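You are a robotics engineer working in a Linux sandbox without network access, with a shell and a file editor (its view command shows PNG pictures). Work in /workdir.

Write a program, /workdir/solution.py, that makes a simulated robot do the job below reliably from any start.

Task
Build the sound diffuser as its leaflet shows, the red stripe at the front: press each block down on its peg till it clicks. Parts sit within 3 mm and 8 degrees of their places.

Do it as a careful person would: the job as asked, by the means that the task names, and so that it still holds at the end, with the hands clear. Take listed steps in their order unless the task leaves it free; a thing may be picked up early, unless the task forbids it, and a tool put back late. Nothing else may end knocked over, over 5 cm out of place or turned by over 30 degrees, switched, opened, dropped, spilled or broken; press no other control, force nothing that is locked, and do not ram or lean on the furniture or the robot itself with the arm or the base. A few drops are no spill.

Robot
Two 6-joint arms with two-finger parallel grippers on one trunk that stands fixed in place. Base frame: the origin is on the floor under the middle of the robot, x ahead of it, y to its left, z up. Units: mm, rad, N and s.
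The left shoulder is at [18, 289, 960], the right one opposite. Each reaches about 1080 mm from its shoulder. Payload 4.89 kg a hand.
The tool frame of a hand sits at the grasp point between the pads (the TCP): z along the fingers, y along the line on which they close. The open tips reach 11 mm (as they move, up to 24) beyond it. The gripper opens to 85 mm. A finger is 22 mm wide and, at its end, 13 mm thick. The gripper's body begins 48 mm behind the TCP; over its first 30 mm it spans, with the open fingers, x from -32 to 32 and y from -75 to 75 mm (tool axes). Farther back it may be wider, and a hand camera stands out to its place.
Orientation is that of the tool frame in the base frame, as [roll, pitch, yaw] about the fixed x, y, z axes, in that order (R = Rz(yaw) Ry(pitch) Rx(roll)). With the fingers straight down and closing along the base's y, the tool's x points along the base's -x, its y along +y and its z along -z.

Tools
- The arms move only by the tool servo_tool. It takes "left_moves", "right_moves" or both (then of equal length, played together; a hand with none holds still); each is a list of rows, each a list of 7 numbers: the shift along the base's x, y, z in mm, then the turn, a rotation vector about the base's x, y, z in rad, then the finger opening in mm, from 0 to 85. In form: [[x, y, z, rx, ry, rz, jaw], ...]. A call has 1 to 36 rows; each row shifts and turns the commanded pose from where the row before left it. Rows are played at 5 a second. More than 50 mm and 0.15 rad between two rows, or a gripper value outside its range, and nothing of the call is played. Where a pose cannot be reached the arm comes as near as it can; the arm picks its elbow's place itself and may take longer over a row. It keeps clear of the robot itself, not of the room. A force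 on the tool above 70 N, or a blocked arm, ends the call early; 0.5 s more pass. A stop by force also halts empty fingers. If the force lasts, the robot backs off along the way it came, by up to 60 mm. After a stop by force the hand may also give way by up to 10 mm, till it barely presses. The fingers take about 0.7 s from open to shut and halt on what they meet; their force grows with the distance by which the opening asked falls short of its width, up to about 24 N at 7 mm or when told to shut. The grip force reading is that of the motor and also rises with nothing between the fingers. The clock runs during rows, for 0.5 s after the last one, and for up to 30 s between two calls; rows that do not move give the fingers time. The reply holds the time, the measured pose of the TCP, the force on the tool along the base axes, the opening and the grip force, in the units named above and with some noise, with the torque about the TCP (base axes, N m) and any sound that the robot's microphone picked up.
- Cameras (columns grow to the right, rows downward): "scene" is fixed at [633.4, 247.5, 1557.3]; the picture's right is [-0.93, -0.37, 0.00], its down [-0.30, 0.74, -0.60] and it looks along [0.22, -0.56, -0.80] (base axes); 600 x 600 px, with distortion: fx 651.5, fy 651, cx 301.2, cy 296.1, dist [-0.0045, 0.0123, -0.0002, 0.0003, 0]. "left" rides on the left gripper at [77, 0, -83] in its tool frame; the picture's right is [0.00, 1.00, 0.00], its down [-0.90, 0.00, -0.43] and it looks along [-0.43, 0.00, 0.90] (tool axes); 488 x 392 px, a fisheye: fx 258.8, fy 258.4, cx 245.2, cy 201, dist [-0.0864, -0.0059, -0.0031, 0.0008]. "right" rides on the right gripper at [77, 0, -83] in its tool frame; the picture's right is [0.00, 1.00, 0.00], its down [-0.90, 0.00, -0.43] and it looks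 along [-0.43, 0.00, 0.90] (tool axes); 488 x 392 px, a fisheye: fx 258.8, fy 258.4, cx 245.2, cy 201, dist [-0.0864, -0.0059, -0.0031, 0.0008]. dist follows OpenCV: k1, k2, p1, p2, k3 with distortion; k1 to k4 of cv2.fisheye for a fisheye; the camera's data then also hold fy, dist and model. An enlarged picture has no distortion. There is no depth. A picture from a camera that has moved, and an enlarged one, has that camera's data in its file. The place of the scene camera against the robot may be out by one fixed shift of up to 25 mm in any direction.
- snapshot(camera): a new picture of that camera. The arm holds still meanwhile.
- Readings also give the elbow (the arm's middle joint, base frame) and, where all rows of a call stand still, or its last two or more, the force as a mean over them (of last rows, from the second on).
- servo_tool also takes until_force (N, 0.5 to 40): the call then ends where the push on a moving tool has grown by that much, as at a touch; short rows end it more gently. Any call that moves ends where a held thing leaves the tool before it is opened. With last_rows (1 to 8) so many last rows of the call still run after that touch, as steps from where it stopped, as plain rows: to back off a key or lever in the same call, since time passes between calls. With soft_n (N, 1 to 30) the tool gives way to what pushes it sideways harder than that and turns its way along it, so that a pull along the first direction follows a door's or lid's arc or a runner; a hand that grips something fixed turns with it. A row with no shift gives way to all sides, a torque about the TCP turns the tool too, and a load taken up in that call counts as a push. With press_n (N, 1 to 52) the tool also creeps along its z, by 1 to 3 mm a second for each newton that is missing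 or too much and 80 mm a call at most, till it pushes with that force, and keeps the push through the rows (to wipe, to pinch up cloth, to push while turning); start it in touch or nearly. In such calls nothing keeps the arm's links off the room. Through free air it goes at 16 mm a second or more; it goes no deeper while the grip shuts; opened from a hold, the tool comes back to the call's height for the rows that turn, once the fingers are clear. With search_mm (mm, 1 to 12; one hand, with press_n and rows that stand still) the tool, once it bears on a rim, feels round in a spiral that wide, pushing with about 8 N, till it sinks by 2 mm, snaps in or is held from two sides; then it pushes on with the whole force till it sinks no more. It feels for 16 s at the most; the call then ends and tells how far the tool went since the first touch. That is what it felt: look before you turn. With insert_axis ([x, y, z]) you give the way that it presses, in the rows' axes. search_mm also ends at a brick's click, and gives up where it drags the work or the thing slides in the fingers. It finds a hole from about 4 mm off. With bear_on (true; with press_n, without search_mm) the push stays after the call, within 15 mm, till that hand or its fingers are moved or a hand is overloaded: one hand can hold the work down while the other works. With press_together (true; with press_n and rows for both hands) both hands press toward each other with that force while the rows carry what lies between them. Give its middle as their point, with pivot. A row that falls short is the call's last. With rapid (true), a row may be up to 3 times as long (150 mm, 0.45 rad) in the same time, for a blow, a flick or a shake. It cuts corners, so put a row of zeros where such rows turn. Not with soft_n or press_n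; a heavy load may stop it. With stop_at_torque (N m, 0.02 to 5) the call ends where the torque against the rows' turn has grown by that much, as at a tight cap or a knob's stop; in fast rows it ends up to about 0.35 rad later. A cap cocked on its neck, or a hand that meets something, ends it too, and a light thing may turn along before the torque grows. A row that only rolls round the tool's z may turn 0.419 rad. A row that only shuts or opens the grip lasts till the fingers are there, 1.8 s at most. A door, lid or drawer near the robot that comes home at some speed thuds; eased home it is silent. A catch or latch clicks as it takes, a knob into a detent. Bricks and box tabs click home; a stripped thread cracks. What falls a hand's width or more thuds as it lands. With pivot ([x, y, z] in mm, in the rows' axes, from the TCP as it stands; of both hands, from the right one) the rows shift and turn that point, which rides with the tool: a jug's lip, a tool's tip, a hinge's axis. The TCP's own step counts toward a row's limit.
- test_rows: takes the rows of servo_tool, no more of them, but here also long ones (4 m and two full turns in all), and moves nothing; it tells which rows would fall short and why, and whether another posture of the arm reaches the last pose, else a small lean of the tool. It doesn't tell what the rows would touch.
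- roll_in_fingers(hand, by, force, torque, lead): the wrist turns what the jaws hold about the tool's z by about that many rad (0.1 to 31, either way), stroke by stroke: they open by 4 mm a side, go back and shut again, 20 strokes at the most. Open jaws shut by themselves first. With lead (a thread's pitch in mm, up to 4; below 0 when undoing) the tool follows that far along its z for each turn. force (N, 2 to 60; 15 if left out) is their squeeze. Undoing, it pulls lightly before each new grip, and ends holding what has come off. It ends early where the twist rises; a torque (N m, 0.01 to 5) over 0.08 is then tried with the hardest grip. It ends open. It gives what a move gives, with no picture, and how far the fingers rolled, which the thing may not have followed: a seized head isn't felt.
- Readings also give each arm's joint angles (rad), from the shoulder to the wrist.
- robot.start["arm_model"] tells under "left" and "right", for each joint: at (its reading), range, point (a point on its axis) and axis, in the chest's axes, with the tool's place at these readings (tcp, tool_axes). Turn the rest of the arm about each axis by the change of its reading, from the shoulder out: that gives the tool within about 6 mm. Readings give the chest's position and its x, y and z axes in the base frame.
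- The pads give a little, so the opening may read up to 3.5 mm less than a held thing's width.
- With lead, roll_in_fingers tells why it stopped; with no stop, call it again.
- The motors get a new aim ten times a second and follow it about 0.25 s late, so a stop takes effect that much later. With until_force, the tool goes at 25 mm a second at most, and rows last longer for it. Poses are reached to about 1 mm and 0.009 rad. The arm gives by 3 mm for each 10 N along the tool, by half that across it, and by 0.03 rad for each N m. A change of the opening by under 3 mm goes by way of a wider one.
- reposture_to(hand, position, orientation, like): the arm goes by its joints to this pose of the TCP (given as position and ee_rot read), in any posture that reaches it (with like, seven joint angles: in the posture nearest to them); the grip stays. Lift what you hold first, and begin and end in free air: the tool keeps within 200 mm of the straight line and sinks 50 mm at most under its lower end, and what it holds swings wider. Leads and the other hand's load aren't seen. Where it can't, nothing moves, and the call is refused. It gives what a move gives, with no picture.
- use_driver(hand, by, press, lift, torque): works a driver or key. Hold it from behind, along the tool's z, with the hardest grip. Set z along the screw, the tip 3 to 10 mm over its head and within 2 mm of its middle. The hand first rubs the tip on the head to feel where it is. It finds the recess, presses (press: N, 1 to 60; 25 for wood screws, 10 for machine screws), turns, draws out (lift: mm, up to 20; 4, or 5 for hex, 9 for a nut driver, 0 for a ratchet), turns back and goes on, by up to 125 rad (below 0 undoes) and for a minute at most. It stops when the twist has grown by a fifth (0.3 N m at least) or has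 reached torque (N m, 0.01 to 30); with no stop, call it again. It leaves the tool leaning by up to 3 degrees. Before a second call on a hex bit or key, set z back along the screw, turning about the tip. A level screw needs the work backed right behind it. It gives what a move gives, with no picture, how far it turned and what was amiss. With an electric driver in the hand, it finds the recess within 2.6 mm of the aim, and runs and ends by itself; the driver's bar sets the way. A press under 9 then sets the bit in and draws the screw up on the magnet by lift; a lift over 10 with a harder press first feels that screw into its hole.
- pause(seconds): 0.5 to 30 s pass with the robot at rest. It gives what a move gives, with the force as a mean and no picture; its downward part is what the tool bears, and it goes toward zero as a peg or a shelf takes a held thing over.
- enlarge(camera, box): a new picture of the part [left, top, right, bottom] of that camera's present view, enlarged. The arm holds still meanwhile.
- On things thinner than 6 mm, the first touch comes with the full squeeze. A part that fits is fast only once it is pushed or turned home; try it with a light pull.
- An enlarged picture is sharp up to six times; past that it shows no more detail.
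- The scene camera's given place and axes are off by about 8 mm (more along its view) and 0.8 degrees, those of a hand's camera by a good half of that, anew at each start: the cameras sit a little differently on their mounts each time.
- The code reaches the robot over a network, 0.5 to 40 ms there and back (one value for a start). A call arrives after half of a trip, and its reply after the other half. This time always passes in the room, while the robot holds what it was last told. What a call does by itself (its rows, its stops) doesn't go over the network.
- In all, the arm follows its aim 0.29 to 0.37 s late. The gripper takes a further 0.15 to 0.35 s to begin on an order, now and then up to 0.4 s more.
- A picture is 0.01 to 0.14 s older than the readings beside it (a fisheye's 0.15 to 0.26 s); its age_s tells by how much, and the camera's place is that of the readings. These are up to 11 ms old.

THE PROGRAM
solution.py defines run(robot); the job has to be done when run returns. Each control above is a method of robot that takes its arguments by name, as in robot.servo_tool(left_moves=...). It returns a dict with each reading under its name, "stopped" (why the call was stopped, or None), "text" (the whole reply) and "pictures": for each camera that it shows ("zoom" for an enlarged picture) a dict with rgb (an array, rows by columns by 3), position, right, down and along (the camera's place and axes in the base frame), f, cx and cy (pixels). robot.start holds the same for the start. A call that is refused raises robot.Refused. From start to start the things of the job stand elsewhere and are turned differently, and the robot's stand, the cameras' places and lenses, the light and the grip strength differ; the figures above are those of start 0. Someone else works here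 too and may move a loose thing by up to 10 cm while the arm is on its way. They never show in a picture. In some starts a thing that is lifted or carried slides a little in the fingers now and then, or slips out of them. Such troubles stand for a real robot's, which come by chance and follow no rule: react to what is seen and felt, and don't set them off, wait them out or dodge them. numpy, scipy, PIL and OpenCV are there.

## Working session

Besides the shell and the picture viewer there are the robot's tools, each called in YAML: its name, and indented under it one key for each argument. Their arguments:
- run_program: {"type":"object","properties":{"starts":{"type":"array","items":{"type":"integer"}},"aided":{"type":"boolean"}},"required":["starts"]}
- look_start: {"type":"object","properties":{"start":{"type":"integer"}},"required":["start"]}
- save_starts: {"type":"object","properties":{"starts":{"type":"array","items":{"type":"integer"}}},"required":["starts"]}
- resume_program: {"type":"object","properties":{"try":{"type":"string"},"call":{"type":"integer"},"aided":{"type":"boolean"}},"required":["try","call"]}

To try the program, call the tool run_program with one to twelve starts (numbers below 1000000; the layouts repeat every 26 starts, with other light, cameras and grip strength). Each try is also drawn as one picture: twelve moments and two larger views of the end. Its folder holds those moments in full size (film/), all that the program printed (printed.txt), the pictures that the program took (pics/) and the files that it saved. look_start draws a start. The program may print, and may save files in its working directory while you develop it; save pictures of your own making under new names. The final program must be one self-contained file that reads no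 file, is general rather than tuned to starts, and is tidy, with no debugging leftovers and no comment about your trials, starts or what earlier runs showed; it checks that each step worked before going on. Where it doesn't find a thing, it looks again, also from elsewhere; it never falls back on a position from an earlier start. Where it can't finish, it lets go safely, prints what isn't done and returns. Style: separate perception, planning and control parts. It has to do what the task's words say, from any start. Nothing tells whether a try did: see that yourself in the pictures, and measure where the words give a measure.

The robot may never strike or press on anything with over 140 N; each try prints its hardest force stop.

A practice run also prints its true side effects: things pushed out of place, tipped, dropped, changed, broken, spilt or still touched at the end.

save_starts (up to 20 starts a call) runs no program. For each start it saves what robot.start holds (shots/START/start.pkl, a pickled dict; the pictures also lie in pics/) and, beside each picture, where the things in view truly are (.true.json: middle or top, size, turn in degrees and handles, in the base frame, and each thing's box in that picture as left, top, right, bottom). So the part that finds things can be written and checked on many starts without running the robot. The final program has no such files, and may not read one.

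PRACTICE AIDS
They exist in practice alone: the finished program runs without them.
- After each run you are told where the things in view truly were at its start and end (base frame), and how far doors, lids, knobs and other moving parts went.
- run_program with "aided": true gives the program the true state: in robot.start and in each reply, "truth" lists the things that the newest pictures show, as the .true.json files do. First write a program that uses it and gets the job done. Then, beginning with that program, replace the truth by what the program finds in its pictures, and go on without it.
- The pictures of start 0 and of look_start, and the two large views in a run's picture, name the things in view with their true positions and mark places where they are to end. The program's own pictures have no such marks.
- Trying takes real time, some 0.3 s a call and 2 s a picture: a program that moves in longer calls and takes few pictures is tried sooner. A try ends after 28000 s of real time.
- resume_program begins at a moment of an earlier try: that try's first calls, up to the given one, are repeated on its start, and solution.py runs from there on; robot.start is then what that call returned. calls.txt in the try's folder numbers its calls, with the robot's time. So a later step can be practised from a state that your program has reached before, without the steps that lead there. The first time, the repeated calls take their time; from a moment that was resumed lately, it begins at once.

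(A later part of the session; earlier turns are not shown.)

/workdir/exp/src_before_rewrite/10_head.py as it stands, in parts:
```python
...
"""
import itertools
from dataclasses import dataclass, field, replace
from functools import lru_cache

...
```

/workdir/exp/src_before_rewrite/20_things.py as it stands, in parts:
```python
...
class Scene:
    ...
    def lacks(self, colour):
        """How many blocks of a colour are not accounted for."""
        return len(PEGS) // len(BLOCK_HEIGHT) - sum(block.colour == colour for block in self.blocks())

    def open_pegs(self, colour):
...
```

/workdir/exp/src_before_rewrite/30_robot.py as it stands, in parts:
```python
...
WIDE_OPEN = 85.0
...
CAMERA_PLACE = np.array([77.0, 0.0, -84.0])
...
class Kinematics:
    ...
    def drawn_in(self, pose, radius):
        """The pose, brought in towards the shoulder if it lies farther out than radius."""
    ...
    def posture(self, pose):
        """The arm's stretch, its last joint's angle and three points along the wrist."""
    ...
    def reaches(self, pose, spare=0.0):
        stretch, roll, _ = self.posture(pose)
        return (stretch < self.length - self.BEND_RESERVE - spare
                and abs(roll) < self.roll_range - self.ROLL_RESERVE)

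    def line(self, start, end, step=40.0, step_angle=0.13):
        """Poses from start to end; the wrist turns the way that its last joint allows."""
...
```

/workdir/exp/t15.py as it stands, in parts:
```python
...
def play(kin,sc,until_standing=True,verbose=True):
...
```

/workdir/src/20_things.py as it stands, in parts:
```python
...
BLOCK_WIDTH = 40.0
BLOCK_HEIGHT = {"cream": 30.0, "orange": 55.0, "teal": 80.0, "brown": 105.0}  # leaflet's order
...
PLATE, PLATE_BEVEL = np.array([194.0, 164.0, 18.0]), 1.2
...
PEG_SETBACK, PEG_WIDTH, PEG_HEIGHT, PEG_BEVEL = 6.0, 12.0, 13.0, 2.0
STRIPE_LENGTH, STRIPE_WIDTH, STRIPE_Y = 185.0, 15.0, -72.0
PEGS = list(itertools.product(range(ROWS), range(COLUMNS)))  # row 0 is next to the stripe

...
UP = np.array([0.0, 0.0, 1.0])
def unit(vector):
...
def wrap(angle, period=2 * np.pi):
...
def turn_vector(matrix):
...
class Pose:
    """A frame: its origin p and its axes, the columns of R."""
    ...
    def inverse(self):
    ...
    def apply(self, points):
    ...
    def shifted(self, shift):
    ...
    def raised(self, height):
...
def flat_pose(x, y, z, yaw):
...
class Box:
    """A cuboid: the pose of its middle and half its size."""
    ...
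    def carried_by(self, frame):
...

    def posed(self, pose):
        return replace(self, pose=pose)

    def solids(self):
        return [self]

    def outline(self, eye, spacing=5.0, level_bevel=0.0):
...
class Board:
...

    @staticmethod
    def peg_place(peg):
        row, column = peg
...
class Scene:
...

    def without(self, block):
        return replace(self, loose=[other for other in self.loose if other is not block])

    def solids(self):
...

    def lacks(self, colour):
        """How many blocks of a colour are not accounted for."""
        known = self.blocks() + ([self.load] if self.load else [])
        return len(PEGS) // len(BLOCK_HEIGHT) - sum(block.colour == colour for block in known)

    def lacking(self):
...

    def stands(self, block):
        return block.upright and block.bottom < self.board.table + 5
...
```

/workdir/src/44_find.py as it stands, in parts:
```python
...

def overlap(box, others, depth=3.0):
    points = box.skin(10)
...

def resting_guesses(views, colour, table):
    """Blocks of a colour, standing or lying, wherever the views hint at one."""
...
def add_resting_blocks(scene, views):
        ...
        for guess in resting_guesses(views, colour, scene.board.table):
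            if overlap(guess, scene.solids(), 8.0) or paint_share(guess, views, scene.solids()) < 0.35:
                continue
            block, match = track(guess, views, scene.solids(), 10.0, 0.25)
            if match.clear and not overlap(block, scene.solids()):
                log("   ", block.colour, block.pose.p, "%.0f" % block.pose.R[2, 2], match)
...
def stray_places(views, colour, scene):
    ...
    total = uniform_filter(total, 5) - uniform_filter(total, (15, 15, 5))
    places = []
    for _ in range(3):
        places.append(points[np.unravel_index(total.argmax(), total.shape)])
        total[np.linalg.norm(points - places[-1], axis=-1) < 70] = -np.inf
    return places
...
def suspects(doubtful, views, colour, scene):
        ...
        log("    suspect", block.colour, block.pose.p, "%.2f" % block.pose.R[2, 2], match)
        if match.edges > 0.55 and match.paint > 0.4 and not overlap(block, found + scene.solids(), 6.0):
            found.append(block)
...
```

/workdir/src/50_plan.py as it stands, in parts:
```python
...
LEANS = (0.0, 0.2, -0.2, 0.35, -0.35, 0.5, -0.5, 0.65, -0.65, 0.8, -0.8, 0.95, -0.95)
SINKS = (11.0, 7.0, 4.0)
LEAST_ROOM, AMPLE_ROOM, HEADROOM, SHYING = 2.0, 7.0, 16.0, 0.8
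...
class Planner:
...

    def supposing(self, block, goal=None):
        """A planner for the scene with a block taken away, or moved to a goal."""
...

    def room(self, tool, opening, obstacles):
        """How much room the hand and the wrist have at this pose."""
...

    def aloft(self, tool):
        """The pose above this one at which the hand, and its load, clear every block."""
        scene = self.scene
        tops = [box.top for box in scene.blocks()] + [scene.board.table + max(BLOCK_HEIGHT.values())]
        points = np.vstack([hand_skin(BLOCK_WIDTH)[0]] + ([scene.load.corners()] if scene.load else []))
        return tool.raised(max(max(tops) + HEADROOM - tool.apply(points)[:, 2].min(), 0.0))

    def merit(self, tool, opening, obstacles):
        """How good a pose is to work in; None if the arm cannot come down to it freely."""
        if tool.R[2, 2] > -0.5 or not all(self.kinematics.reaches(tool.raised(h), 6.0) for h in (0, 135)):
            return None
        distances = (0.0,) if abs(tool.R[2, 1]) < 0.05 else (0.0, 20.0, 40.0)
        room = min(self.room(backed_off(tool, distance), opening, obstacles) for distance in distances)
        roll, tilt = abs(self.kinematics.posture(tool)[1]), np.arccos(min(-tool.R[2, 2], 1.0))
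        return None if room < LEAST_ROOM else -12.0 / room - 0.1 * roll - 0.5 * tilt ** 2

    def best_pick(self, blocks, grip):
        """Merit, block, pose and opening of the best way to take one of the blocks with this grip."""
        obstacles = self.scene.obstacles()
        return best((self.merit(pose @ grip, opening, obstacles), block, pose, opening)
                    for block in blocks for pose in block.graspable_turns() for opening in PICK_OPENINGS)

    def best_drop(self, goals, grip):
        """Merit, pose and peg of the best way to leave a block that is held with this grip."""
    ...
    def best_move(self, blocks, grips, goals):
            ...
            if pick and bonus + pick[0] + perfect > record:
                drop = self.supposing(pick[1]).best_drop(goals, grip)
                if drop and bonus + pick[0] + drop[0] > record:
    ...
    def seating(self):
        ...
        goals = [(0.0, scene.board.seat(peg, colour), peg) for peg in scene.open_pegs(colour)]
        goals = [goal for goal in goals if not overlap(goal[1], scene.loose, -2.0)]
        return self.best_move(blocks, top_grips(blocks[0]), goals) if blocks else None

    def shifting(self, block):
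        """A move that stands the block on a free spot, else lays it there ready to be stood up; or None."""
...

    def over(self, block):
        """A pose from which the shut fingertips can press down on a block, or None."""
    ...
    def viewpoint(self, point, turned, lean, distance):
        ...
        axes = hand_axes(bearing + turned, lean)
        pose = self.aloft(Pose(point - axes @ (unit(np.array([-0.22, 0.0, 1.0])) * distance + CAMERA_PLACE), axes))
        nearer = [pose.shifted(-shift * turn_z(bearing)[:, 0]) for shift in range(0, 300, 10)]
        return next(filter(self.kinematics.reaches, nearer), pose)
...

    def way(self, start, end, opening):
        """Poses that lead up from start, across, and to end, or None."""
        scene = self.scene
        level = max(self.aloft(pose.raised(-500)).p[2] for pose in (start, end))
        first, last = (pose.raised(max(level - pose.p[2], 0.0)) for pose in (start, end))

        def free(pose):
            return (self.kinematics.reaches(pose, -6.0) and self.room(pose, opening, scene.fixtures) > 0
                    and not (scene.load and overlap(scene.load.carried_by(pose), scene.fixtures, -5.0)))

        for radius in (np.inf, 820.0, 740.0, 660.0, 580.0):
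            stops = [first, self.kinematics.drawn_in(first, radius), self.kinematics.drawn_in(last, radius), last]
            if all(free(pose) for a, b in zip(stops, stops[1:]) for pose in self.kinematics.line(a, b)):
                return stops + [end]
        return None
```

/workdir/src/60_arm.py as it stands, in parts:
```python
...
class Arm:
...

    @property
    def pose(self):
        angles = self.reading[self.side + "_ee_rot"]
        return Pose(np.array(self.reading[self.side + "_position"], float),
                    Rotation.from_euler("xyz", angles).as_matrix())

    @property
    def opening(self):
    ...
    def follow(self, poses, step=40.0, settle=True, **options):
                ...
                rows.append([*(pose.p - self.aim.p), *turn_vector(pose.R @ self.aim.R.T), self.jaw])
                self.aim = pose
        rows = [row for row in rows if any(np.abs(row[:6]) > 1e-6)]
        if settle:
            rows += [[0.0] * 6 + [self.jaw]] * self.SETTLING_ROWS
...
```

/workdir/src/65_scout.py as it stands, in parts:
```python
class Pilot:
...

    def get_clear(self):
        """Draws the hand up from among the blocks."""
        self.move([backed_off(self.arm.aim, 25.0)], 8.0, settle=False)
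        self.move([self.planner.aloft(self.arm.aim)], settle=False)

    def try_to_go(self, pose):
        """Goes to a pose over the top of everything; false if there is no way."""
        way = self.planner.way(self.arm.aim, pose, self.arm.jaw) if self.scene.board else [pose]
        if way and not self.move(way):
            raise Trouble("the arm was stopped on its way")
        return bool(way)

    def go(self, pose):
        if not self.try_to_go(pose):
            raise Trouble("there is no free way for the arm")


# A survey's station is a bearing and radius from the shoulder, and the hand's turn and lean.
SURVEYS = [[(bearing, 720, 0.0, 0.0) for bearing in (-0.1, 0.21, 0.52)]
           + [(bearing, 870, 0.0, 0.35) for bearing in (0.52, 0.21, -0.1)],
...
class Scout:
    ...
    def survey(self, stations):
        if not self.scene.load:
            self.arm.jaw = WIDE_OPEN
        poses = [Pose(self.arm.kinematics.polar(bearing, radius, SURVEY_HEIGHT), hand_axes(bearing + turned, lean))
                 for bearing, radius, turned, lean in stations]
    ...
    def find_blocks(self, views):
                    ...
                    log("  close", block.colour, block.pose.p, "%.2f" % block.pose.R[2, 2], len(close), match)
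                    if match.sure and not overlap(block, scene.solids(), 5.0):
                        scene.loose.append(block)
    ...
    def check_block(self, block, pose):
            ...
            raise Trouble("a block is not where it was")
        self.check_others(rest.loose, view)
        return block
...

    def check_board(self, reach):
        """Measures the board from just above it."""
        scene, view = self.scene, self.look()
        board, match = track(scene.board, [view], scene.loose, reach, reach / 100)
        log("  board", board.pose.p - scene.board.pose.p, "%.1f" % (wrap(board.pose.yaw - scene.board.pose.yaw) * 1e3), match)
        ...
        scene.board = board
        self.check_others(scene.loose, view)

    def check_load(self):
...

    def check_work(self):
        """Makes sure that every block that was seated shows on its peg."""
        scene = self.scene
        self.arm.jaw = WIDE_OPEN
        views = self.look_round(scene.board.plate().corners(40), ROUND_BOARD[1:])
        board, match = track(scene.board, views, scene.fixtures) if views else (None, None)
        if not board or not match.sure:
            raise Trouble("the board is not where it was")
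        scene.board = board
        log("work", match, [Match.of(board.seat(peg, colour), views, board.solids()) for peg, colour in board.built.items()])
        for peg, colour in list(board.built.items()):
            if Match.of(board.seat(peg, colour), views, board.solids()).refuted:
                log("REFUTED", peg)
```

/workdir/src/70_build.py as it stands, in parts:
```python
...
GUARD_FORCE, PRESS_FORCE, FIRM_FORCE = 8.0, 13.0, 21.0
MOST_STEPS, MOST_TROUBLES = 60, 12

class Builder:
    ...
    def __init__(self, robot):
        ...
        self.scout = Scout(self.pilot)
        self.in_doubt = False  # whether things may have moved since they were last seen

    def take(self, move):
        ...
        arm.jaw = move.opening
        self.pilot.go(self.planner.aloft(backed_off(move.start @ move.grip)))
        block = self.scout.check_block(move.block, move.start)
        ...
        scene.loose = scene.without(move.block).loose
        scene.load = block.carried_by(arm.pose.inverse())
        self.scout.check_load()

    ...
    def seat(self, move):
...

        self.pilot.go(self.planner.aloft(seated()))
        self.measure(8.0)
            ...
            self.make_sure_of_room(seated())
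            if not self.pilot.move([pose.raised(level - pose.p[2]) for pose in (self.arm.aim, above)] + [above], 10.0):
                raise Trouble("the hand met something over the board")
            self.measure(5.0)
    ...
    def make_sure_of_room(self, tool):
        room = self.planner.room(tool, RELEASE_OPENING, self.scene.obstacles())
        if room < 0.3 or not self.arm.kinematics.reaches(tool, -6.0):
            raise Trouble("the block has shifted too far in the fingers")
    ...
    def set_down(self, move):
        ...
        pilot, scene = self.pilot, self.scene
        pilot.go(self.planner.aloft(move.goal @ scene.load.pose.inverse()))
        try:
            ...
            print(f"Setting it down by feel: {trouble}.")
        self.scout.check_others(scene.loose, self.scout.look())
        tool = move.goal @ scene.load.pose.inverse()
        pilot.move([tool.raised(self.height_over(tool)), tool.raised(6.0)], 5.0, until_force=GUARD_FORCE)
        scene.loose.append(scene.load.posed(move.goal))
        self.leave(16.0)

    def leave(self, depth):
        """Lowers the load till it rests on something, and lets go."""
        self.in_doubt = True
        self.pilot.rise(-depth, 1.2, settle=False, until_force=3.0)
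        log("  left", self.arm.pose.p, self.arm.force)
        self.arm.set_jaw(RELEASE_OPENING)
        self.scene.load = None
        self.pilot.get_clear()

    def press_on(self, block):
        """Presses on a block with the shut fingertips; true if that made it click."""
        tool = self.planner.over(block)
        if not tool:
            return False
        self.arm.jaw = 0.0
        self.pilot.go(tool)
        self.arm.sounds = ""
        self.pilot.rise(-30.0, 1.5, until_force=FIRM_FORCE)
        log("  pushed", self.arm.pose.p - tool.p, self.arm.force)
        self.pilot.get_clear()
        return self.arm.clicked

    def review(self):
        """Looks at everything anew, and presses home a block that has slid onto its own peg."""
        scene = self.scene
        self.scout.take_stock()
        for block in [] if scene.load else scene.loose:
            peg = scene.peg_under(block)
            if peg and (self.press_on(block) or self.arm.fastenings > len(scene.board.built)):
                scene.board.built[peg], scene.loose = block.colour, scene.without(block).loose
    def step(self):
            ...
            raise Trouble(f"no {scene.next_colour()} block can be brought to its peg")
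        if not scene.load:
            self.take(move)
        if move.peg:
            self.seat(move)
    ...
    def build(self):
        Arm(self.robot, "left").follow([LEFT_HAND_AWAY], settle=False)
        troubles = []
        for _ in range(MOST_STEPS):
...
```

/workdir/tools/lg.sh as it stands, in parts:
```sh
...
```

```bash
cd /workdir && python3 - <<'EOF'
def sub(path, old, new):
    s=open(path).read(); assert s.count(old)==1,(path,old,s.count(old)); open(path,'w').write(s.replace(old,new))
def between(path, a, b, new):
    s=open(path).read(); i=s.index(a); j=s.index(b,i) if b else len(s); open(path,'w').write(s[:i]+new+s[j:])
T='src/20_things.py'
sub(T,'''    def posed(self, pose):
        return replace(self, pose=pose)

    def solids(self):
        return [self]
''','''    def overlaps(self, others, depth=3.0):
        """Whether it reaches this deep into any of the other cuboids."""
        points = np.vstack([self.skin(10), Box(self.pose, self.half / 2).skin(15)])
        return any((other.distance(points) < -depth).any() for other in others)

    def posed(self, pose):
        return replace(self, pose=pose)

    def solids(self):
        return [self]
''')
sub(T,'''        known = self.blocks() + ([self.load] if self.load else [])
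        return len(PEGS) // len(BLOCK_HEIGHT) - sum(block.colour == colour for block in known)
''','''        return len(PEGS) // len(BLOCK_HEIGHT) - sum(block.colour == colour for block in self.blocks())
''')
sub(T,'''    def without(self, block):
        return replace(self, loose=[other for other in self.loose if other is not block])
''','''    def without(self, *blocks):
        return replace(self, loose=[block for block in self.loose if block not in blocks])
''')
sub(T,'''    def stands(self, block):''','''    def has_room_for(self, block):
        """Whether a block could be at rest there: on or against something, and inside nothing."""
        height = block.bottom - self.board.table
        supported = height < 5 or block.overlaps(self.solids() + self.board.free_pegs(), -5.0)
        return supported and height > -6 and not block.overlaps(self.solids(), 5.0)

    def stands(self, block):''')
F='src/44_find.py'
between(F,'def overlap(','def resting_guesses','')
sub(F,'overlap(guess, scene.solids(), 8.0)','guess.overlaps(scene.solids(), 8.0)')
sub(F,'match.clear and not overlap(block, scene.solids())','match.clear and scene.has_room_for(block)')
sub(F,'''if match.edges > 0.55 and match.paint > 0.4 and not overlap(block, found + scene.solids(), 6.0):''',
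'''if match.edges > 0.55 and match.paint > 0.4 and match.sight > 60 and not block.overlaps(found + scene.solids(), 7.0):''')
sub(F,'''    places = []
    for _ in range(3):
''','''    places = []
    while len(places) < 3 and total.max() > 0.04 * len(views):
        log("    place", colour, points[np.unravel_index(total.argmax(), total.shape)], "%.2f" % (total.max() / len(views)))
''')
sub('src/30_robot.py','''        stretch, roll, _ = self.posture(pose)
        return (stretch < self.length - self.BEND_RESERVE - spare
                and abs(roll) < self.roll_range - self.ROLL_RESERVE)''','''        """Whether the arm reaches a pose with its reserves, and with this share of them on top."""
        stretch, roll, _ = self.posture(pose)
        return (stretch < self.length - self.BEND_RESERVE * (1 + spare)
                and abs(roll) < self.roll_range - self.ROLL_RESERVE * (1 + spare))''')
P='src/50_plan.py'
sub(P,'tool.raised(h), 6.0)','tool.raised(h), 0.6)')
sub(P,'reaches(pose, -6.0)','reaches(pose, -0.6)')
sub(P,'overlap(scene.load.carried_by(pose), scene.fixtures, -5.0)','scene.load.carried_by(pose).overlaps(scene.fixtures, -5.0)')
sub(P,'not overlap(goal[1], scene.loose, -2.0)','not goal[1].overlaps(scene.loose, -2.0)')
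between(P,'    def supposing','    def room','''    def supposing(self, gone, added=()):
        """A planner for the scene with some blocks taken away, and others added."""
        return Planner(self.kinematics, replace(self.scene, loose=[*self.scene.without(*gone).loose, *added]))

''')
sub(P,'self.supposing(pick[1]).best_drop','self.supposing([pick[1]]).best_drop')
between(P,'    def shifting','    def over(','''    def shifting(self, block, spots):
        """A move that stands the block on one of the spots, else lays it there ready to be stood up; or None."""
        if block.upright:
            return self.best_move([block], top_grips(block), self.rests(block, spots, 0.0))
        laid = [goal for goal in self.rests(block, spots, np.pi / 2)
                if np.linalg.norm(goal[1].pose.apply(UP * 30) - block.pose.apply(UP * 30)) > 25]
        return (self.best_move([block], all_grips(block), self.rests(block, spots, 0.0))
                or self.best_move([block], all_grips(block), laid))

    def unloading(self, origin):
        """A move that leaves the block in the hand where it stood before, or on a free spot; or None."""
        scene, spots, grip = self.scene, self.free_spots(), self.scene.load.pose.inverse()
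        back = [(0.0, origin, None)] if scene.stands(origin) and scene.has_room_for(origin) else []
        for goals in (back, self.rests(origin, spots, 0.0), self.rests(origin, spots, np.pi / 2)):
            drop = self.best_drop(goals, grip)
            if drop:
                return Move(grip, *drop[1:])
        return None

    def righting(self, blocks):
        """A move that gets on with standing one of these fallen blocks up, or None."""
        moves = (self.shifting(block, self.supposing([block]).free_spots()) for block in blocks)
        return next(filter(None, moves), None)

    def due_move(self):
        """A move that seats a block of the colour that is due, or rights one that is needed for that."""
        scene = self.scene
        return self.seating() or self.righting(
            [block for block in scene.loose if not scene.stands(block)
             and (block.colour == scene.next_colour() or block.overlaps([scene.board.plate()], -20.0))])

    def making_way(self, block, gone=()):
        """A move that shifts a block so that, with some others gone too, a due move can be made; or None."""
        for spot in self.free_spots():
            move = self.shifting(block, [spot])
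            if move and self.supposing([block, *gone], [block.posed(move.goal)]).due_move():
                return move
        return None

    def next_move(self):
        """Rights a fallen block or seats one, else shifts a block to make way for that.  None if nothing helps."""
        scene, colour = self.scene, self.scene.next_colour()
        wanted = [block for block in scene.loose if block.colour == colour]
        move = (self.righting([block for block in scene.loose if not scene.stands(block)]) or self.seating()
                or next(filter(None, map(self.making_way, filter(scene.stands, wanted))), None))
        if move or not wanted:
            return move
        crowded = np.array([block.pose.p for block in wanted]
                           + [scene.board.seat(peg, colour).pose.p for peg in scene.open_pegs(colour)])
        in_way = sorted(scene.without(*wanted).loose, key=lambda block: -block.distance(crowded).min())
        if not self.supposing(in_way).due_move():
            return None
        for block in list(in_way):
            fewer = [other for other in in_way if other is not block]
            in_way = fewer if self.supposing(fewer).due_move() else in_way
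        return next(filter(None, (self.making_way(block, in_way) for block in reversed(in_way))), None)

''')
S='src/65_scout.py'
sub(S,'''        if not self.scene.load:
            self.arm.jaw = WIDE_OPEN
        poses = [Pose(self''','''        self.arm.jaw = WIDE_OPEN
        poses = [Pose(self''')
sub(S,'if match.sure and not overlap(block, scene.solids(), 5.0):','if match.sure and match.edges > 0.76 and scene.has_room_for(block):')
between(S,'        self.check_others(rest.loose, view)','    def check_board','''        log("  others", sorted((m for m in (Match.of(b, [view], self.scene.without(b).solids()) for b in rest.loose) if m.sight > 40), key=lambda m: m.edges)[:2])
        if any(Match.of(other, [view], self.scene.without(other).solids()).refuted for other in rest.loose):
            raise Trouble("a block has been moved")
        return block

''')
sub(S,'''        self.check_others(scene.loose, view)
''','')
sub(S,'''        scene, view = self.scene, self.look()
        board, match = track(scene.board, [view], scene.loose, reach, reach / 100)''','''        scene = self.scene
        board, match = track(scene.board, [self.look()], scene.loose, reach, reach / 100)''')
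B='src/70_build.py'
sub(B,'reaches(tool, -6.0)','reaches(tool, -0.6)')
sub(B,'MOST_STEPS, MOST_TROUBLES = 60, 12','MOST_STEPS_A_BLOCK, MOST_REPEATS = 14, 3')
sub(B,'''        self.in_doubt = False  # whether things may have moved since they were last seen
''','''        self.origin = None  # the last block that was gripped, as it was before that
        self.in_doubt = False  # whether things may have moved since they were last seen
''')
sub(B,'''        scene.load = block.carried_by(arm.pose.inverse())
''','''        scene.load, self.origin = block.carried_by(arm.pose.inverse()), block
''')
sub(B,'''            if not self.pilot.move([pose.raised(level - pose.p[2]) for pose in (self.arm.aim, above)] + [above], 10.0):
''','''            poses = [pose.raised(level - pose.p[2]) for pose in (self.arm.aim, above)] + [above]
            if not self.pilot.move(poses, 5.0, until_force=PRESS_FORCE):
''')
between(B,'        self.scout.check_others(scene.loose','    def press_on','''        tool = move.goal @ scene.load.pose.inverse()
        scene.loose.append(scene.load.posed(move.goal))
        pilot.move([tool.raised(self.height_over(tool)), tool.raised(6.0)], 5.0, until_force=GUARD_FORCE)
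        if self.height_over(tool) > 14:
            raise Trouble("something is in the way of setting a block down")
        self.leave(16.0)

    def leave(self, depth):
        """Lowers the load till it rests on something, and lets go."""
        self.in_doubt = True
        self.pilot.rise(-depth, 1.2, settle=False, until_force=3.0)
        log("  left", self.arm.pose.p, self.arm.force)
        self.arm.set_jaw(RELEASE_OPENING)
        self.scene.load = None
        self.pilot.get_clear()

    def unload(self):
        """Gets the block in the hand back onto the table."""
        move = self.planner.unloading(self.origin)
        if move:
            self.set_down(move)
        else:
            self.pilot.try_to_go(self.planner.aloft(self.origin.pose @ self.scene.load.pose.inverse()))
            self.leave(self.pilot.held.bottom - self.scene.board.table + 10)

''')
sub(B,'''        scene = self.scene
        self.scout.take_stock()
        for block in [] if scene.load else scene.loose:''','''        scene = self.scene
        if scene.load:
            self.unload()
        self.scout.take_stock()
        for block in scene.loose:''')
sub(B,'''        if not scene.load:
            self.take(move)
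''','''        self.take(move)
''')
between(B,'        troubles = []','def run','''        history, built = [], 0
        while len(history) < MOST_STEPS_A_BLOCK and not (history and history[-1] and history[-MOST_REPEATS:].count(history[-1]) == MOST_REPEATS):
            try:
                if history and history[-1] and self.scene.board:
                    self.pilot.get_clear()
                if not self.step():
                    break
                history.append(None)
            except Trouble as trouble:
                print(f"Looking again: {trouble}.")
                log("TROUBLE", trouble)
                self.in_doubt = True
                history.append(str(trouble))
            if self.scene.board and len(self.scene.board.built) > built:
                history, built = [], len(self.scene.board.built)
        print("built", len(self.scene.board.built), self.arm.fastenings)


''')
EOF
tools/build.sh exp/x6.py
cat > exp/t17.py <<'EOF'
exec(open('/workdir/exp/t15.py').read().split("if __name__")[0])
import io,contextlib
for n in map(int,sys.argv[1:]):
    kin,sc=true_scene(n); t0=time.time(); k=play(kin,sc,False,False); print(n,k,len(sc.board.built),'yaw %.0f'%np.degrees(sc.board.pose.yaw),sc.board.pose.p[:2],'%.0fs'%(time.time()-t0),flush=True)
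EOF
export OMP_NUM_THREADS=1; (python3 exp/t17.py $(seq 0 12) > /tmp/a.txt 2>&1 &); python3 exp/t17.py $(seq 13 25); sleep 20; cat /tmp/a.txt
```

```text
1799
13 12 12 yaw -89 [ 822. -254.] 19s
14 12 12 yaw 176 [ 822. -319.] 18s
15 12 12 yaw -94 [ 743. -219.] 18s
16 12 12 yaw -75 [ 830. -198.] 19s
17 12 12 yaw -92 [ 761. -300.] 20s
18 12 12 yaw -86 [ 759. -193.] 20s
19 12 12 yaw 5 [ 764. -220.] 20s
20 12 12 yaw 179 [ 720. -333.] 21s
21 12 12 yaw 89 [ 887. -349.] 20s
22 12 12 yaw -7 [ 740. -197.] 17s
23 12 12 yaw 173 [ 839. -226.] 14s
24 12 12 yaw 101 [ 931. -257.] 17s
25 12 12 yaw 177 [ 762. -318.] 21s
0 12 12 yaw -163 [ 812. -240.] 19s
1 12 12 yaw -92 [ 776. -243.] 18s
2 12 12 yaw -11 [ 736. -362.] 19s
3 12 12 yaw -177 [ 780. -311.] 20s
4 12 12 yaw -87 [ 968. -262.] 18s
5 13 12 yaw 94 [ 949. -262.] 21s
6 12 12 yaw 173 [ 807. -312.] 21s
7 12 12 yaw 176 [ 946. -318.] 20s
8 12 12 yaw 175 [ 781. -304.] 19s
9 12 12 yaw -10 [ 745. -246.] 18s
10 12 12 yaw -10 [ 865. -234.] 17s
11 13 12 yaw -92 [ 760. -187.] 48s
```

```bash
cd /workdir && grep -h "work\|REFUTED" runs/021_start1[23]/log.txt | cut -c1-330; grep -h "real" runs/021_*/log.txt | tr '\n' ' '; grep -h "heard" runs/021_*/log.txt | cut -d' ' -f2- | sort | uniq -c; grep -h "rim\|peg False" runs/021_*/log.txt | head; tools/lg.sh 021_start12 "PLAN|DROP|TROUBLE|stock|stopped|heard [^s]|real|pushed" 190;  tools/lg.sh 021_start13 "PLAN|DROP|TROUBLE|stock|stopped|heard [^s]|real|pushed" 190
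```

```text
[744] work M(0.85 0.76 2678) [M(0.81 0.81 98), M(0.83 0.78 76), M(0.98 0.77 94), M(0.84 0.90 107), M(0.93 0.67 229), M(0.87 0.88 92), M(0.83 0.80 285), M(0.77 0.66 206), M(0.95 0.93 236), M(0.78 0.85 269), M(0.81 0.72 333), M(0.94 0.47 347)]
[519] work M(0.89 0.76 3140) [M(0.65 0.61 110), M(0.77 0.51 101), M(0.99 0.83 170), M(0.90 0.95 210), M(0.89 0.86 94), M(0.97 0.77 180), M(0.96 0.75 204), M(0.95 0.93 222), M(0.90 0.62 385), M(0.82 0.93 334), M(0.79 0.63 395), M(0.97 0.65 359)]
[563] real 2008 cpu 573 [744] real 2147 cpu 365 [519] real 1183 cpu 107 [1381] real 5185 cpu 1337 [207] real 615 cpu 132 [415] real 1001 cpu 166      37 heard snap
      6 heard thud
[0] PLAN {1: 'travel', 12: 'thread'}
[27] stock 12 0 [ 891.46 -370.35 758.11] []
[35] DROP travel 11 15 cream
[36] heard thud
[36] TROUBLE a block slipped out of the fingers
[49] stock 12 0 [ 891.42 -370.36 758.11] []
[57] TROUBLE the fingers did not close on a block
[83] stock 12 0 [ 891.42 -370.25 758.11] [('cream', [ 924.91, -304.64, 778.27]), [0.42, 0.91, 0. ]))]
[118] stock 12 0 [ 891.39 -370.24 758.11] [('cream', [ 637.32, -148.15, 760.11]), [-0.91, -0.42, 0. ]))]
[147] stock 12 0 [ 891.11 -370.52 758.11] []
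[182] TROUBLE a block has been moved
[201] stock 10 1 [ 890.94 -370.71 758.11] []
[222] stock 11 1 [ 891.3 -370.7 758.11] []
[249] TROUBLE a block is not where it was
[268] stock 10 2 [ 891.21 -370.55 758.11] []
[277] heard thud
[277] stopped stopped in row 16 (right hand): the held thing left the tool; the commanded pose is now the measured one [ 0.13 0.13 -0.1 ]
[277] TROUBLE a block slipped out of the fingers
[306] stock 10 2 [ 890.77 -370.34 758.11] [('cream', [1036.14, -324.86, 760.11]), [-1. , 0.04, -0. ]))]
[347] stock 10 2 [ 891.15 -370.58 758.11] []
[457] stopped stopped in row 8 (right hand): the held thing left the tool; the commanded pose is now the measured one [-0.9 1.1 2. ]
[457] TROUBLE a block slipped out of the fingers
[470] stock 6 6 [ 890.62 -371.19 758.11] []
[506] TROUBLE a block has been moved
[525] stock 4 7 [ 891.08 -371.21 758.11] [('teal', [ 917.21, -239.97, 760.11]), [ 0.51, -0.86, -0. ]))]
[552] stock 5 7 [ 890.53 -371.45 758.11] [('teal', [ 916.93, -240.18, 760.11]), [ 0.51, -0.86, -0. ]))]
[588] stock 5 7 [ 890.55 -371.41 758.11] [('teal', [ 658.8 , -160.54, 760.11]), [-0.92, 0.38, 0. ]))]
[617] stock 5 7 [ 890.33 -371.56 758.11] []
[744] real 2147 cpu 365
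[0] PLAN {12: 'travel', 11: 'travel'}
[21] stock 12 0 [ 822.28 -253.31 758.19] []
[277] DROP travel 8 14 brown
[278] TROUBLE a block slipped out of the fingers
[291] stock 2 10 [ 820.56 -254. 758.19] []
[293] TROUBLE a block has been moved
[306] stock 2 10 [ 820.76 -253.85 758.19] []
[308] TROUBLE a block has been moved
[321] stock 2 10 [ 820.81 -254.07 758.19] []
[329] DROP travel 3 16 brown
[330] TROUBLE a block slipped out of the fingers
[343] stock 2 10 [ 820.75 -254. 758.19] []
[354] TROUBLE a block has been moved
[373] stock 1 10 [ 820.72 -253.68 758.19] [('brown', [ 985.79, -238.64, 760.19]), [0.51, 0.86, 0. ]))]
[400] stock 2 10 [ 820.95 -253.86 758.19] [('brown', [ 986.22, -238.7 , 760.19]), [0.52, 0.85, 0. ]))]
[435] stock 2 10 [ 820.4 -253.77 758.19] [('brown', [671.22, -65.52, 760.19]), [-0.87, -0.5 , 0. ]))]
[464] stock 2 10 [ 820.61 -253.85 758.19] []
[519] real 1183 cpu 107
```

```bash
cd /workdir && python3 - <<'EOF'
def sub(path, old, new):
    s=open(path).read(); assert s.count(old)==1,(path,old,s.count(old)); open(path,'w').write(s.replace(old,new))
def between(path, a, b, new):
    s=open(path).read(); i=s.index(a); j=s.index(b,i) if b else len(s); open(path,'w').write(s[:i]+new+s[j:])
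T='src/20_things.py'
sub(T,'''    @staticmethod
    def peg_place(peg):''','''    @property
    def turn_to_front(self):
        """The turn that would bring the stripe to the side that faces the robot."""
        return wrap(FRONT_YAW - self.pose.yaw)

    @staticmethod
    def peg_place(peg):''')
sub(T,'''STRIPE_LENGTH, STRIPE_WIDTH, STRIPE_Y = 185.0, 15.0, -72.0
''','''STRIPE_LENGTH, STRIPE_WIDTH, STRIPE_Y, FRONT_YAW = 185.0, 15.0, -72.0, -np.pi / 2
''')
P='src/50_plan.py'
between(P,'    def aloft','    def merit','''    def aloft(self, tool):
        """The pose above this one at which the hand clears every block, wherever one may stand."""
        scene = self.scene
        tops = [box.top for box in scene.blocks()] + [scene.board.table + max(BLOCK_HEIGHT.values())]
        return tool.raised(max(max(tops) + HEADROOM - tool.apply(hand_skin(BLOCK_WIDTH)[0])[:, 2].min(), 0.0))

    def lift_over(self, poses):
        """How much higher than these poses the hand and its load must be to pass everything."""
        scene = self.scene
        points = np.vstack([hand_skin(BLOCK_WIDTH)[0], scene.load.skin(10)])
        points = np.vstack([pose.apply(points) for pose in poses])
        lift = scene.board.table + HEADROOM - points[:, 2].min()
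        for box in scene.blocks() + [scene.board.plate(), *scene.board.free_pegs()]:
            shadow = cv2.boxPoints(cv2.minAreaRect(box.corners()[:, :2].astype(np.float32)))
            offsets = points[:, :2] - shadow[0]
            sides = shadow[[1, 3]] - shadow[0]
            lengths = np.linalg.norm(sides, axis=1)
            along = offsets @ unit(sides).T
            over = ((along > -HEADROOM) & (along < lengths + HEADROOM)).all(1)
            lift = max(lift, box.top + HEADROOM - points[over, 2].min(initial=np.inf))
        return lift

''')
between(P,'    def way(',None,'''    def way(self, start, end, opening):
        """Poses that lead up from start and across to above end, or None.  A load is carried no higher than need be."""
        scene, kinematics = self.scene, self.kinematics

        def crossing(stops):
            return [pose for a, b in zip(stops, stops[1:]) for pose in kinematics.line(a, b, 20.0)]

        def free(pose):
            return (kinematics.reaches(pose, -0.6) and self.room(pose, opening, scene.fixtures) > 0
                    and not (scene.load and scene.load.carried_by(pose).overlaps(scene.fixtures, -5.0)))

        for radius in (np.inf, 820.0, 740.0, 660.0, 580.0):
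            stops = [start, kinematics.drawn_in(start, radius), kinematics.drawn_in(end, radius), end]
            if scene.load:
                stops = [pose.raised(-pose.p[2]) for pose in stops]
                level = self.lift_over(crossing(stops))
            else:
                level = max(self.aloft(pose.raised(-500)).p[2] for pose in (start, end))
            stops = [pose.raised(max(level - pose.p[2], 0.0)) for pose in stops]
            if all(map(free, crossing(stops))):
                return stops
        return None

    def swivel(self):
        """Poses through which the board can slide clear of the fixtures and turn its stripe to the front."""
        board, swing = self.scene.board, np.hypot(*PLATE[:2]) / 2 + 12
        shifts = grid_of((90, 10), (90, 10), 0, 0, 0, 0)[:, :3]
        middles = board.pose.p - UP * PLATE[2] + shifts
        shifts = shifts[np.all([box.distance(middles) > swing for box in self.scene.fixtures], 0)]
        if not len(shifts):
            return []
        shift, angle = shifts[np.linalg.norm(shifts, axis=1).argmin()], board.turn_to_front
        slides = np.linspace(0, 1, int(np.linalg.norm(shift) / 5) + 1)[1:]
        turns = np.linspace(0, angle, int(abs(angle) / 0.06) + 2)[1:]
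        return ([board.pose.shifted(share * shift) for share in slides]
                + [board.pose.shifted(shift) @ flat_pose(0, 0, 0, yaw) for yaw in turns])

    def stroke(self):
        """The tool's poses for as much of the swivel as one grip on the middlemost tall block allows."""
        board, path, strokes = self.scene.board, self.swivel(), []
        handle = max(board.blocks(), key=lambda block: block.top - np.linalg.norm((block.pose.p - board.pose.p)[:2]))
        for lean, pose in itertools.product(LEANS, handle.graspable_turns()):
            tool = pose @ grip_on(handle, lean, HANDLE_SINK)
            if self.merit(tool, PICK_OPENINGS[-1], self.scene.obstacles()) is not None:
                tools = (step @ board.pose.inverse() @ tool for step in path)
                tools = list(itertools.takewhile(
                    lambda pose: self.merit(pose, RELEASE_OPENING, self.scene.fixtures) is not None, tools))
                strokes.append((len(tools) - 10 * abs(lean) if tools else None, [tool] + tools))
        return strokes and best(strokes) and best(strokes)[1]


''')
sub(P,'SINKS = (11.0, 7.0, 4.0)','SINKS, HANDLE_SINK = (11.0, 7.0, 4.0), 28.0')
S='src/65_scout.py'
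between(S,'    def get_clear','# A survey','''    def get_clear(self):
        """Draws the empty hand up from among the blocks."""
        if self.scene.board and not self.scene.load:
            self.move([backed_off(self.arm.aim, 25.0)], 8.0, settle=False)
            self.move([self.planner.aloft(self.arm.aim)], settle=False)

    def try_to_go(self, pose):
        """Goes to a pose, or as far above it as there is something near; false if there is no way."""
        way = self.planner.way(self.arm.aim, pose, self.arm.jaw) if self.scene.board else [pose]
        if way and not self.move(way):
            raise Trouble("the arm was stopped on its way")
        return bool(way)

    def go(self, pose):
        if not self.try_to_go(pose):
            raise Trouble("there is no free way for the arm")


''')
between(S,'    def check_work',None,'''    def check_work(self):
        """Makes sure that every block that was seated shows on its peg."""
        scene = self.scene
        views = self.look_round(scene.board.plate().corners(40), ROUND_BOARD[1:])
        board, match = track(scene.board, views, scene.fixtures) if views else (None, None)
        if not board or not match.sure:
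            raise Trouble("the board is not where it was")
        log("work", match, board.pose.p, "%.1f" % np.degrees(board.pose.yaw), board.pose.p - scene.board.pose.p, "%.1f" % np.degrees(wrap(board.pose.yaw - scene.board.pose.yaw)),
            sorted([Match.of(board.seat(peg, colour), views, board.solids()) for peg, colour in board.built.items()], key=lambda m: m.edges)[:2])
        seated = {peg: colour for peg, colour in board.built.items()
                  if not Match.of(board.seat(peg, colour), views, board.solids()).refuted}
        scene.board = Board(board.pose, seated)
        if len(seated) < len(board.built):
            raise Trouble("a block has left its peg")


''')
A='src/60_arm.py'
sub(A,'''                self.aim = pose
        rows = [row for row in rows if any(np.abs(row[:6]) > 1e-6)]
''','''                self.aim = pose
        rows = [row for row in rows if any(np.abs(row[:6]) > 1e-6)]
''')
B='src/70_build.py'
sub(B,'MOST_STEPS_A_BLOCK, MOST_REPEATS = 14, 3','''FRONT_TOLERANCE = 0.3
MOST_STEPS_A_BLOCK, MOST_REPEATS = 26, 3''')
sub(B,'''        self.in_doubt = False  # whether things may have moved since they were last seen
''','''        self.in_doubt = False  # whether things may have moved since they were last seen
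        self.inspected = False  # whether the finished diffuser was looked over since it was last touched
''')
sub(B,'self.pilot.go(self.planner.aloft(backed_off(move.start @ move.grip)))','self.pilot.go(backed_off(move.start @ move.grip))')
sub(B,'self.pilot.go(self.planner.aloft(seated()))','self.pilot.go(seated())')
sub(B,'pilot.go(self.planner.aloft(move.goal @ scene.load.pose.inverse()))','pilot.go(move.goal @ scene.load.pose.inverse())')
sub(B,'self.pilot.try_to_go(self.planner.aloft(self.origin.pose @ self.scene.load.pose.inverse()))','self.pilot.try_to_go(self.origin.pose @ self.scene.load.pose.inverse())')
sub(B,'''        self.pilot.rise(-30.0, 1.5, until_force=FIRM_FORCE)
''','''        if self.pilot.move([tool], 5.0, until_force=FIRM_FORCE):
            self.pilot.rise(-30.0, 1.5, until_force=FIRM_FORCE)
''')
between(B,'    def review','def run','''    def move_block(self):
        """Seats the next block, or shifts one so that this can be done."""
        move = self.planner.next_move()
        if not move:
            raise Trouble(f"no {self.scene.next_colour()} block can be brought to its peg")
        self.inspected = False
        self.take(move)
        if move.peg:
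            self.seat(move)
        else:
            self.set_down(move)

    def turn_board(self):
        """Slides the finished diffuser round by a tall block, towards having its stripe at the front."""
        arm, board, tools = self.arm, self.scene.board, self.planner.stroke()
        if not tools:
            raise Trouble("the diffuser cannot be turned")
        self.inspected, arm.jaw = False, PICK_OPENINGS[-1]
        self.pilot.go(backed_off(tools[0]))
        self.grip(tools[0])
        start, offset = arm.pose, tools[0].inverse() @ arm.aim
        log("turn", len(tools), "tilt %.2f" % np.arccos(min(1, -start.R[2, 2])), "%.0f" % np.degrees(board.turn_to_front), arm.force)
        self.pilot.move([tool @ offset for tool in tools[1:]], until_force=FIRM_FORCE)
        log("  turned", arm.force, arm.reading["right_ft_torque"], arm.pose.p - tools[-1].p, turn_vector(arm.pose.R @ tools[-1].R.T) * 1e3, arm.fastenings)
        moved = arm.pose @ start.inverse() @ board.pose
        self.scene.board = board.posed(flat_pose(*moved.p[:2], board.pose.p[2], moved.yaw))
        arm.set_jaw(RELEASE_OPENING)
        self.pilot.get_clear()

    def inspect(self):
        self.scout.check_work()
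        self.inspected = True

    def review(self):
        """Looks at everything anew, and presses home a block that has slid onto its own peg."""
        scene = self.scene
        if scene.load:
            self.unload()
        self.pilot.get_clear()
        self.scout.take_stock()
        for block in scene.loose:
            peg = scene.peg_under(block)
            if peg and (self.press_on(block) or self.arm.fastenings > len(scene.board.built)):
                scene.board.built[peg], scene.loose = block.colour, scene.without(block).loose
        self.in_doubt = False

    def next_step(self):
        """What is to be done next, or None."""
        scene = self.scene
        if not scene.pattern:
            return self.scout.explore
        if self.in_doubt:
            return self.review
        if scene.next_colour():
            return self.move_block
        if not self.inspected:
            return self.inspect
        return self.turn_board if abs(scene.board.turn_to_front) > FRONT_TOLERANCE else None

    def work(self):
        """Takes step after step, looking again after each trouble, for as long as that gets it on."""
        steps, troubles, record = 0, [], 0
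        while step := self.next_step():
            try:
                step()
            except Trouble as trouble:
                log("TROUBLE", trouble)
                troubles.append(str(trouble))
                if troubles.count(str(trouble)) == MOST_REPEATS:
                    raise
                print(f"Looking again: {trouble}.")
                self.in_doubt = bool(self.scene.pattern)
            steps += 1
            if self.scene.seated > record:
                steps, troubles, record = 0, [], self.scene.seated
            elif steps > MOST_STEPS_A_BLOCK:
                raise Trouble("the work is getting nowhere")

    def withdraw(self):
        """Leaves whatever is in the fingers on the table, and takes the hand up."""
        with suppress(Trouble):
            if self.scene.load:
                self.unload()
        with suppress(Trouble):
            if self.scene.load:
                self.leave(self.pilot.held.bottom - self.scene.board.table + 10)
            self.pilot.get_clear()

    def build(self):
        scene = self.scene
        try:
            Arm(self.robot, "left").follow([LEFT_HAND_AWAY], settle=False)
            self.work()
            print("Done: all blocks sit on their pegs as the leaflet shows, with the red stripe at the front.")
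        except Trouble as trouble:
            print(f"Not done: {trouble}. {scene.seated} of {len(PEGS)} blocks are on their pegs.")
        self.withdraw()
        log("fastenings", self.arm.fastenings)


''')
sub(T,'''    def lacks(self, colour):''','''    @property
    def seated(self):
        return len(self.board.built) if self.board else 0

    def lacks(self, colour):''')
sub('src/10_head.py','import itertools\n','import itertools\nfrom contextlib import suppress\n')
sub(P,'''        pose = self.aloft(Pose(point - axes @ (unit(np.array([-0.22, 0.0, 1.0])) * distance + CAMERA_PLACE), axes))
''','''        pose = self.aloft(Pose(point - axes @ (unit(np.array([-0.22, 0.0, 1.0])) * distance + CAMERA_PLACE), axes))
''')
EOF
tools/build.sh exp/x6.py
cat > exp/t18.py <<'EOF'
exec(open('/workdir/tools/dev.py').read())
for n in map(int,sys.argv[1:]):
    kin,sc=true_scene(n); sc.loose=[]; sc.board.built=dict(PATTERN); P=Planner(kin,sc); out=[]; p0=sc.board.pose.p; t0=time.time()
    for k in range(6):
        if abs(sc.board.turn_to_front)<.3: break
        T=P.stroke()
        if not T: out.append('FAIL'); break
        new=T[-1]@T[0].inverse()@sc.board.pose; out.append('%.0f(tilt %.2f)'%(np.degrees(wrap(new.yaw-sc.board.pose.yaw)),np.arccos(min(1,-T[0].R[2,2])))); sc.board=sc.board.posed(new)
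    print(n,p0[:2],out,'left %.0f'%np.degrees(sc.board.turn_to_front),'shift',(sc.board.pose.p-p0)[:2],'%.0fs'%(time.time()-t0))
EOF
python3 exp/t18.py $(seq 0 25)
```

```text
1910
0 [ 812. -240.] ['73(tilt 0.00)'] left -0 shift [0. 0.] 0s
1 [ 776. -243.] [] left 2 shift [0. 0.] 0s
2 [ 736. -362.] ['-79(tilt 0.00)'] left 0 shift [ 0. -0.] 1s
3 [ 780. -311.] ['87(tilt 0.00)'] left 0 shift [0. 0.] 1s
4 [ 968. -262.] [] left -3 shift [0. 0.] 0s
5 [ 949. -262.] ['FAIL'] left 176 shift [0. 0.] 0s
6 [ 807. -312.] ['97(tilt 0.00)'] left 0 shift [0. 0.] 1s
7 [ 946. -318.] ['FAIL'] left 94 shift [0. 0.] 0s
8 [ 781. -304.] ['95(tilt 0.00)'] left 0 shift [ 0. -0.] 1s
9 [ 745. -246.] ['-80(tilt 0.00)'] left 0 shift [0. 0.] 0s
10 [ 865. -234.] ['-80(tilt 0.00)'] left 0 shift [0. 0.] 1s
11 [ 760. -187.] [] left 2 shift [0. 0.] 0s
12 [ 891. -370.] ['88(tilt 0.00)'] left -0 shift [-10.   0.] 1s
13 [ 822. -254.] [] left -1 shift [0. 0.] 0s
14 [ 822. -319.] ['94(tilt 0.00)'] left 0 shift [-10.   0.] 1s
15 [ 743. -219.] [] left 4 shift [0. 0.] 0s
16 [ 830. -198.] [] left -15 shift [0. 0.] 0s
17 [ 761. -300.] [] left 2 shift [0. 0.] 0s
18 [ 759. -193.] [] left -4 shift [0. 0.] 0s
19 [ 764. -220.] ['-95(tilt 0.00)'] left 0 shift [-0.  0.] 1s
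20 [ 720. -333.] ['91(tilt 0.00)'] left 0 shift [0. 0.] 0s
21 [ 887. -349.] ['-165(tilt 0.00)'] left -14 shift [-30.   0.] 0s
22 [ 740. -197.] ['-83(tilt 0.00)'] left 0 shift [ 0. -0.] 1s
23 [ 839. -226.] ['97(tilt 0.00)'] left 0 shift [0. 0.] 1s
24 [ 931. -257.] ['FAIL'] left 169 shift [0. 0.] 0s
25 [ 762. -318.] ['93(tilt 0.00)'] left 0 shift [0. 0.] 1s
```

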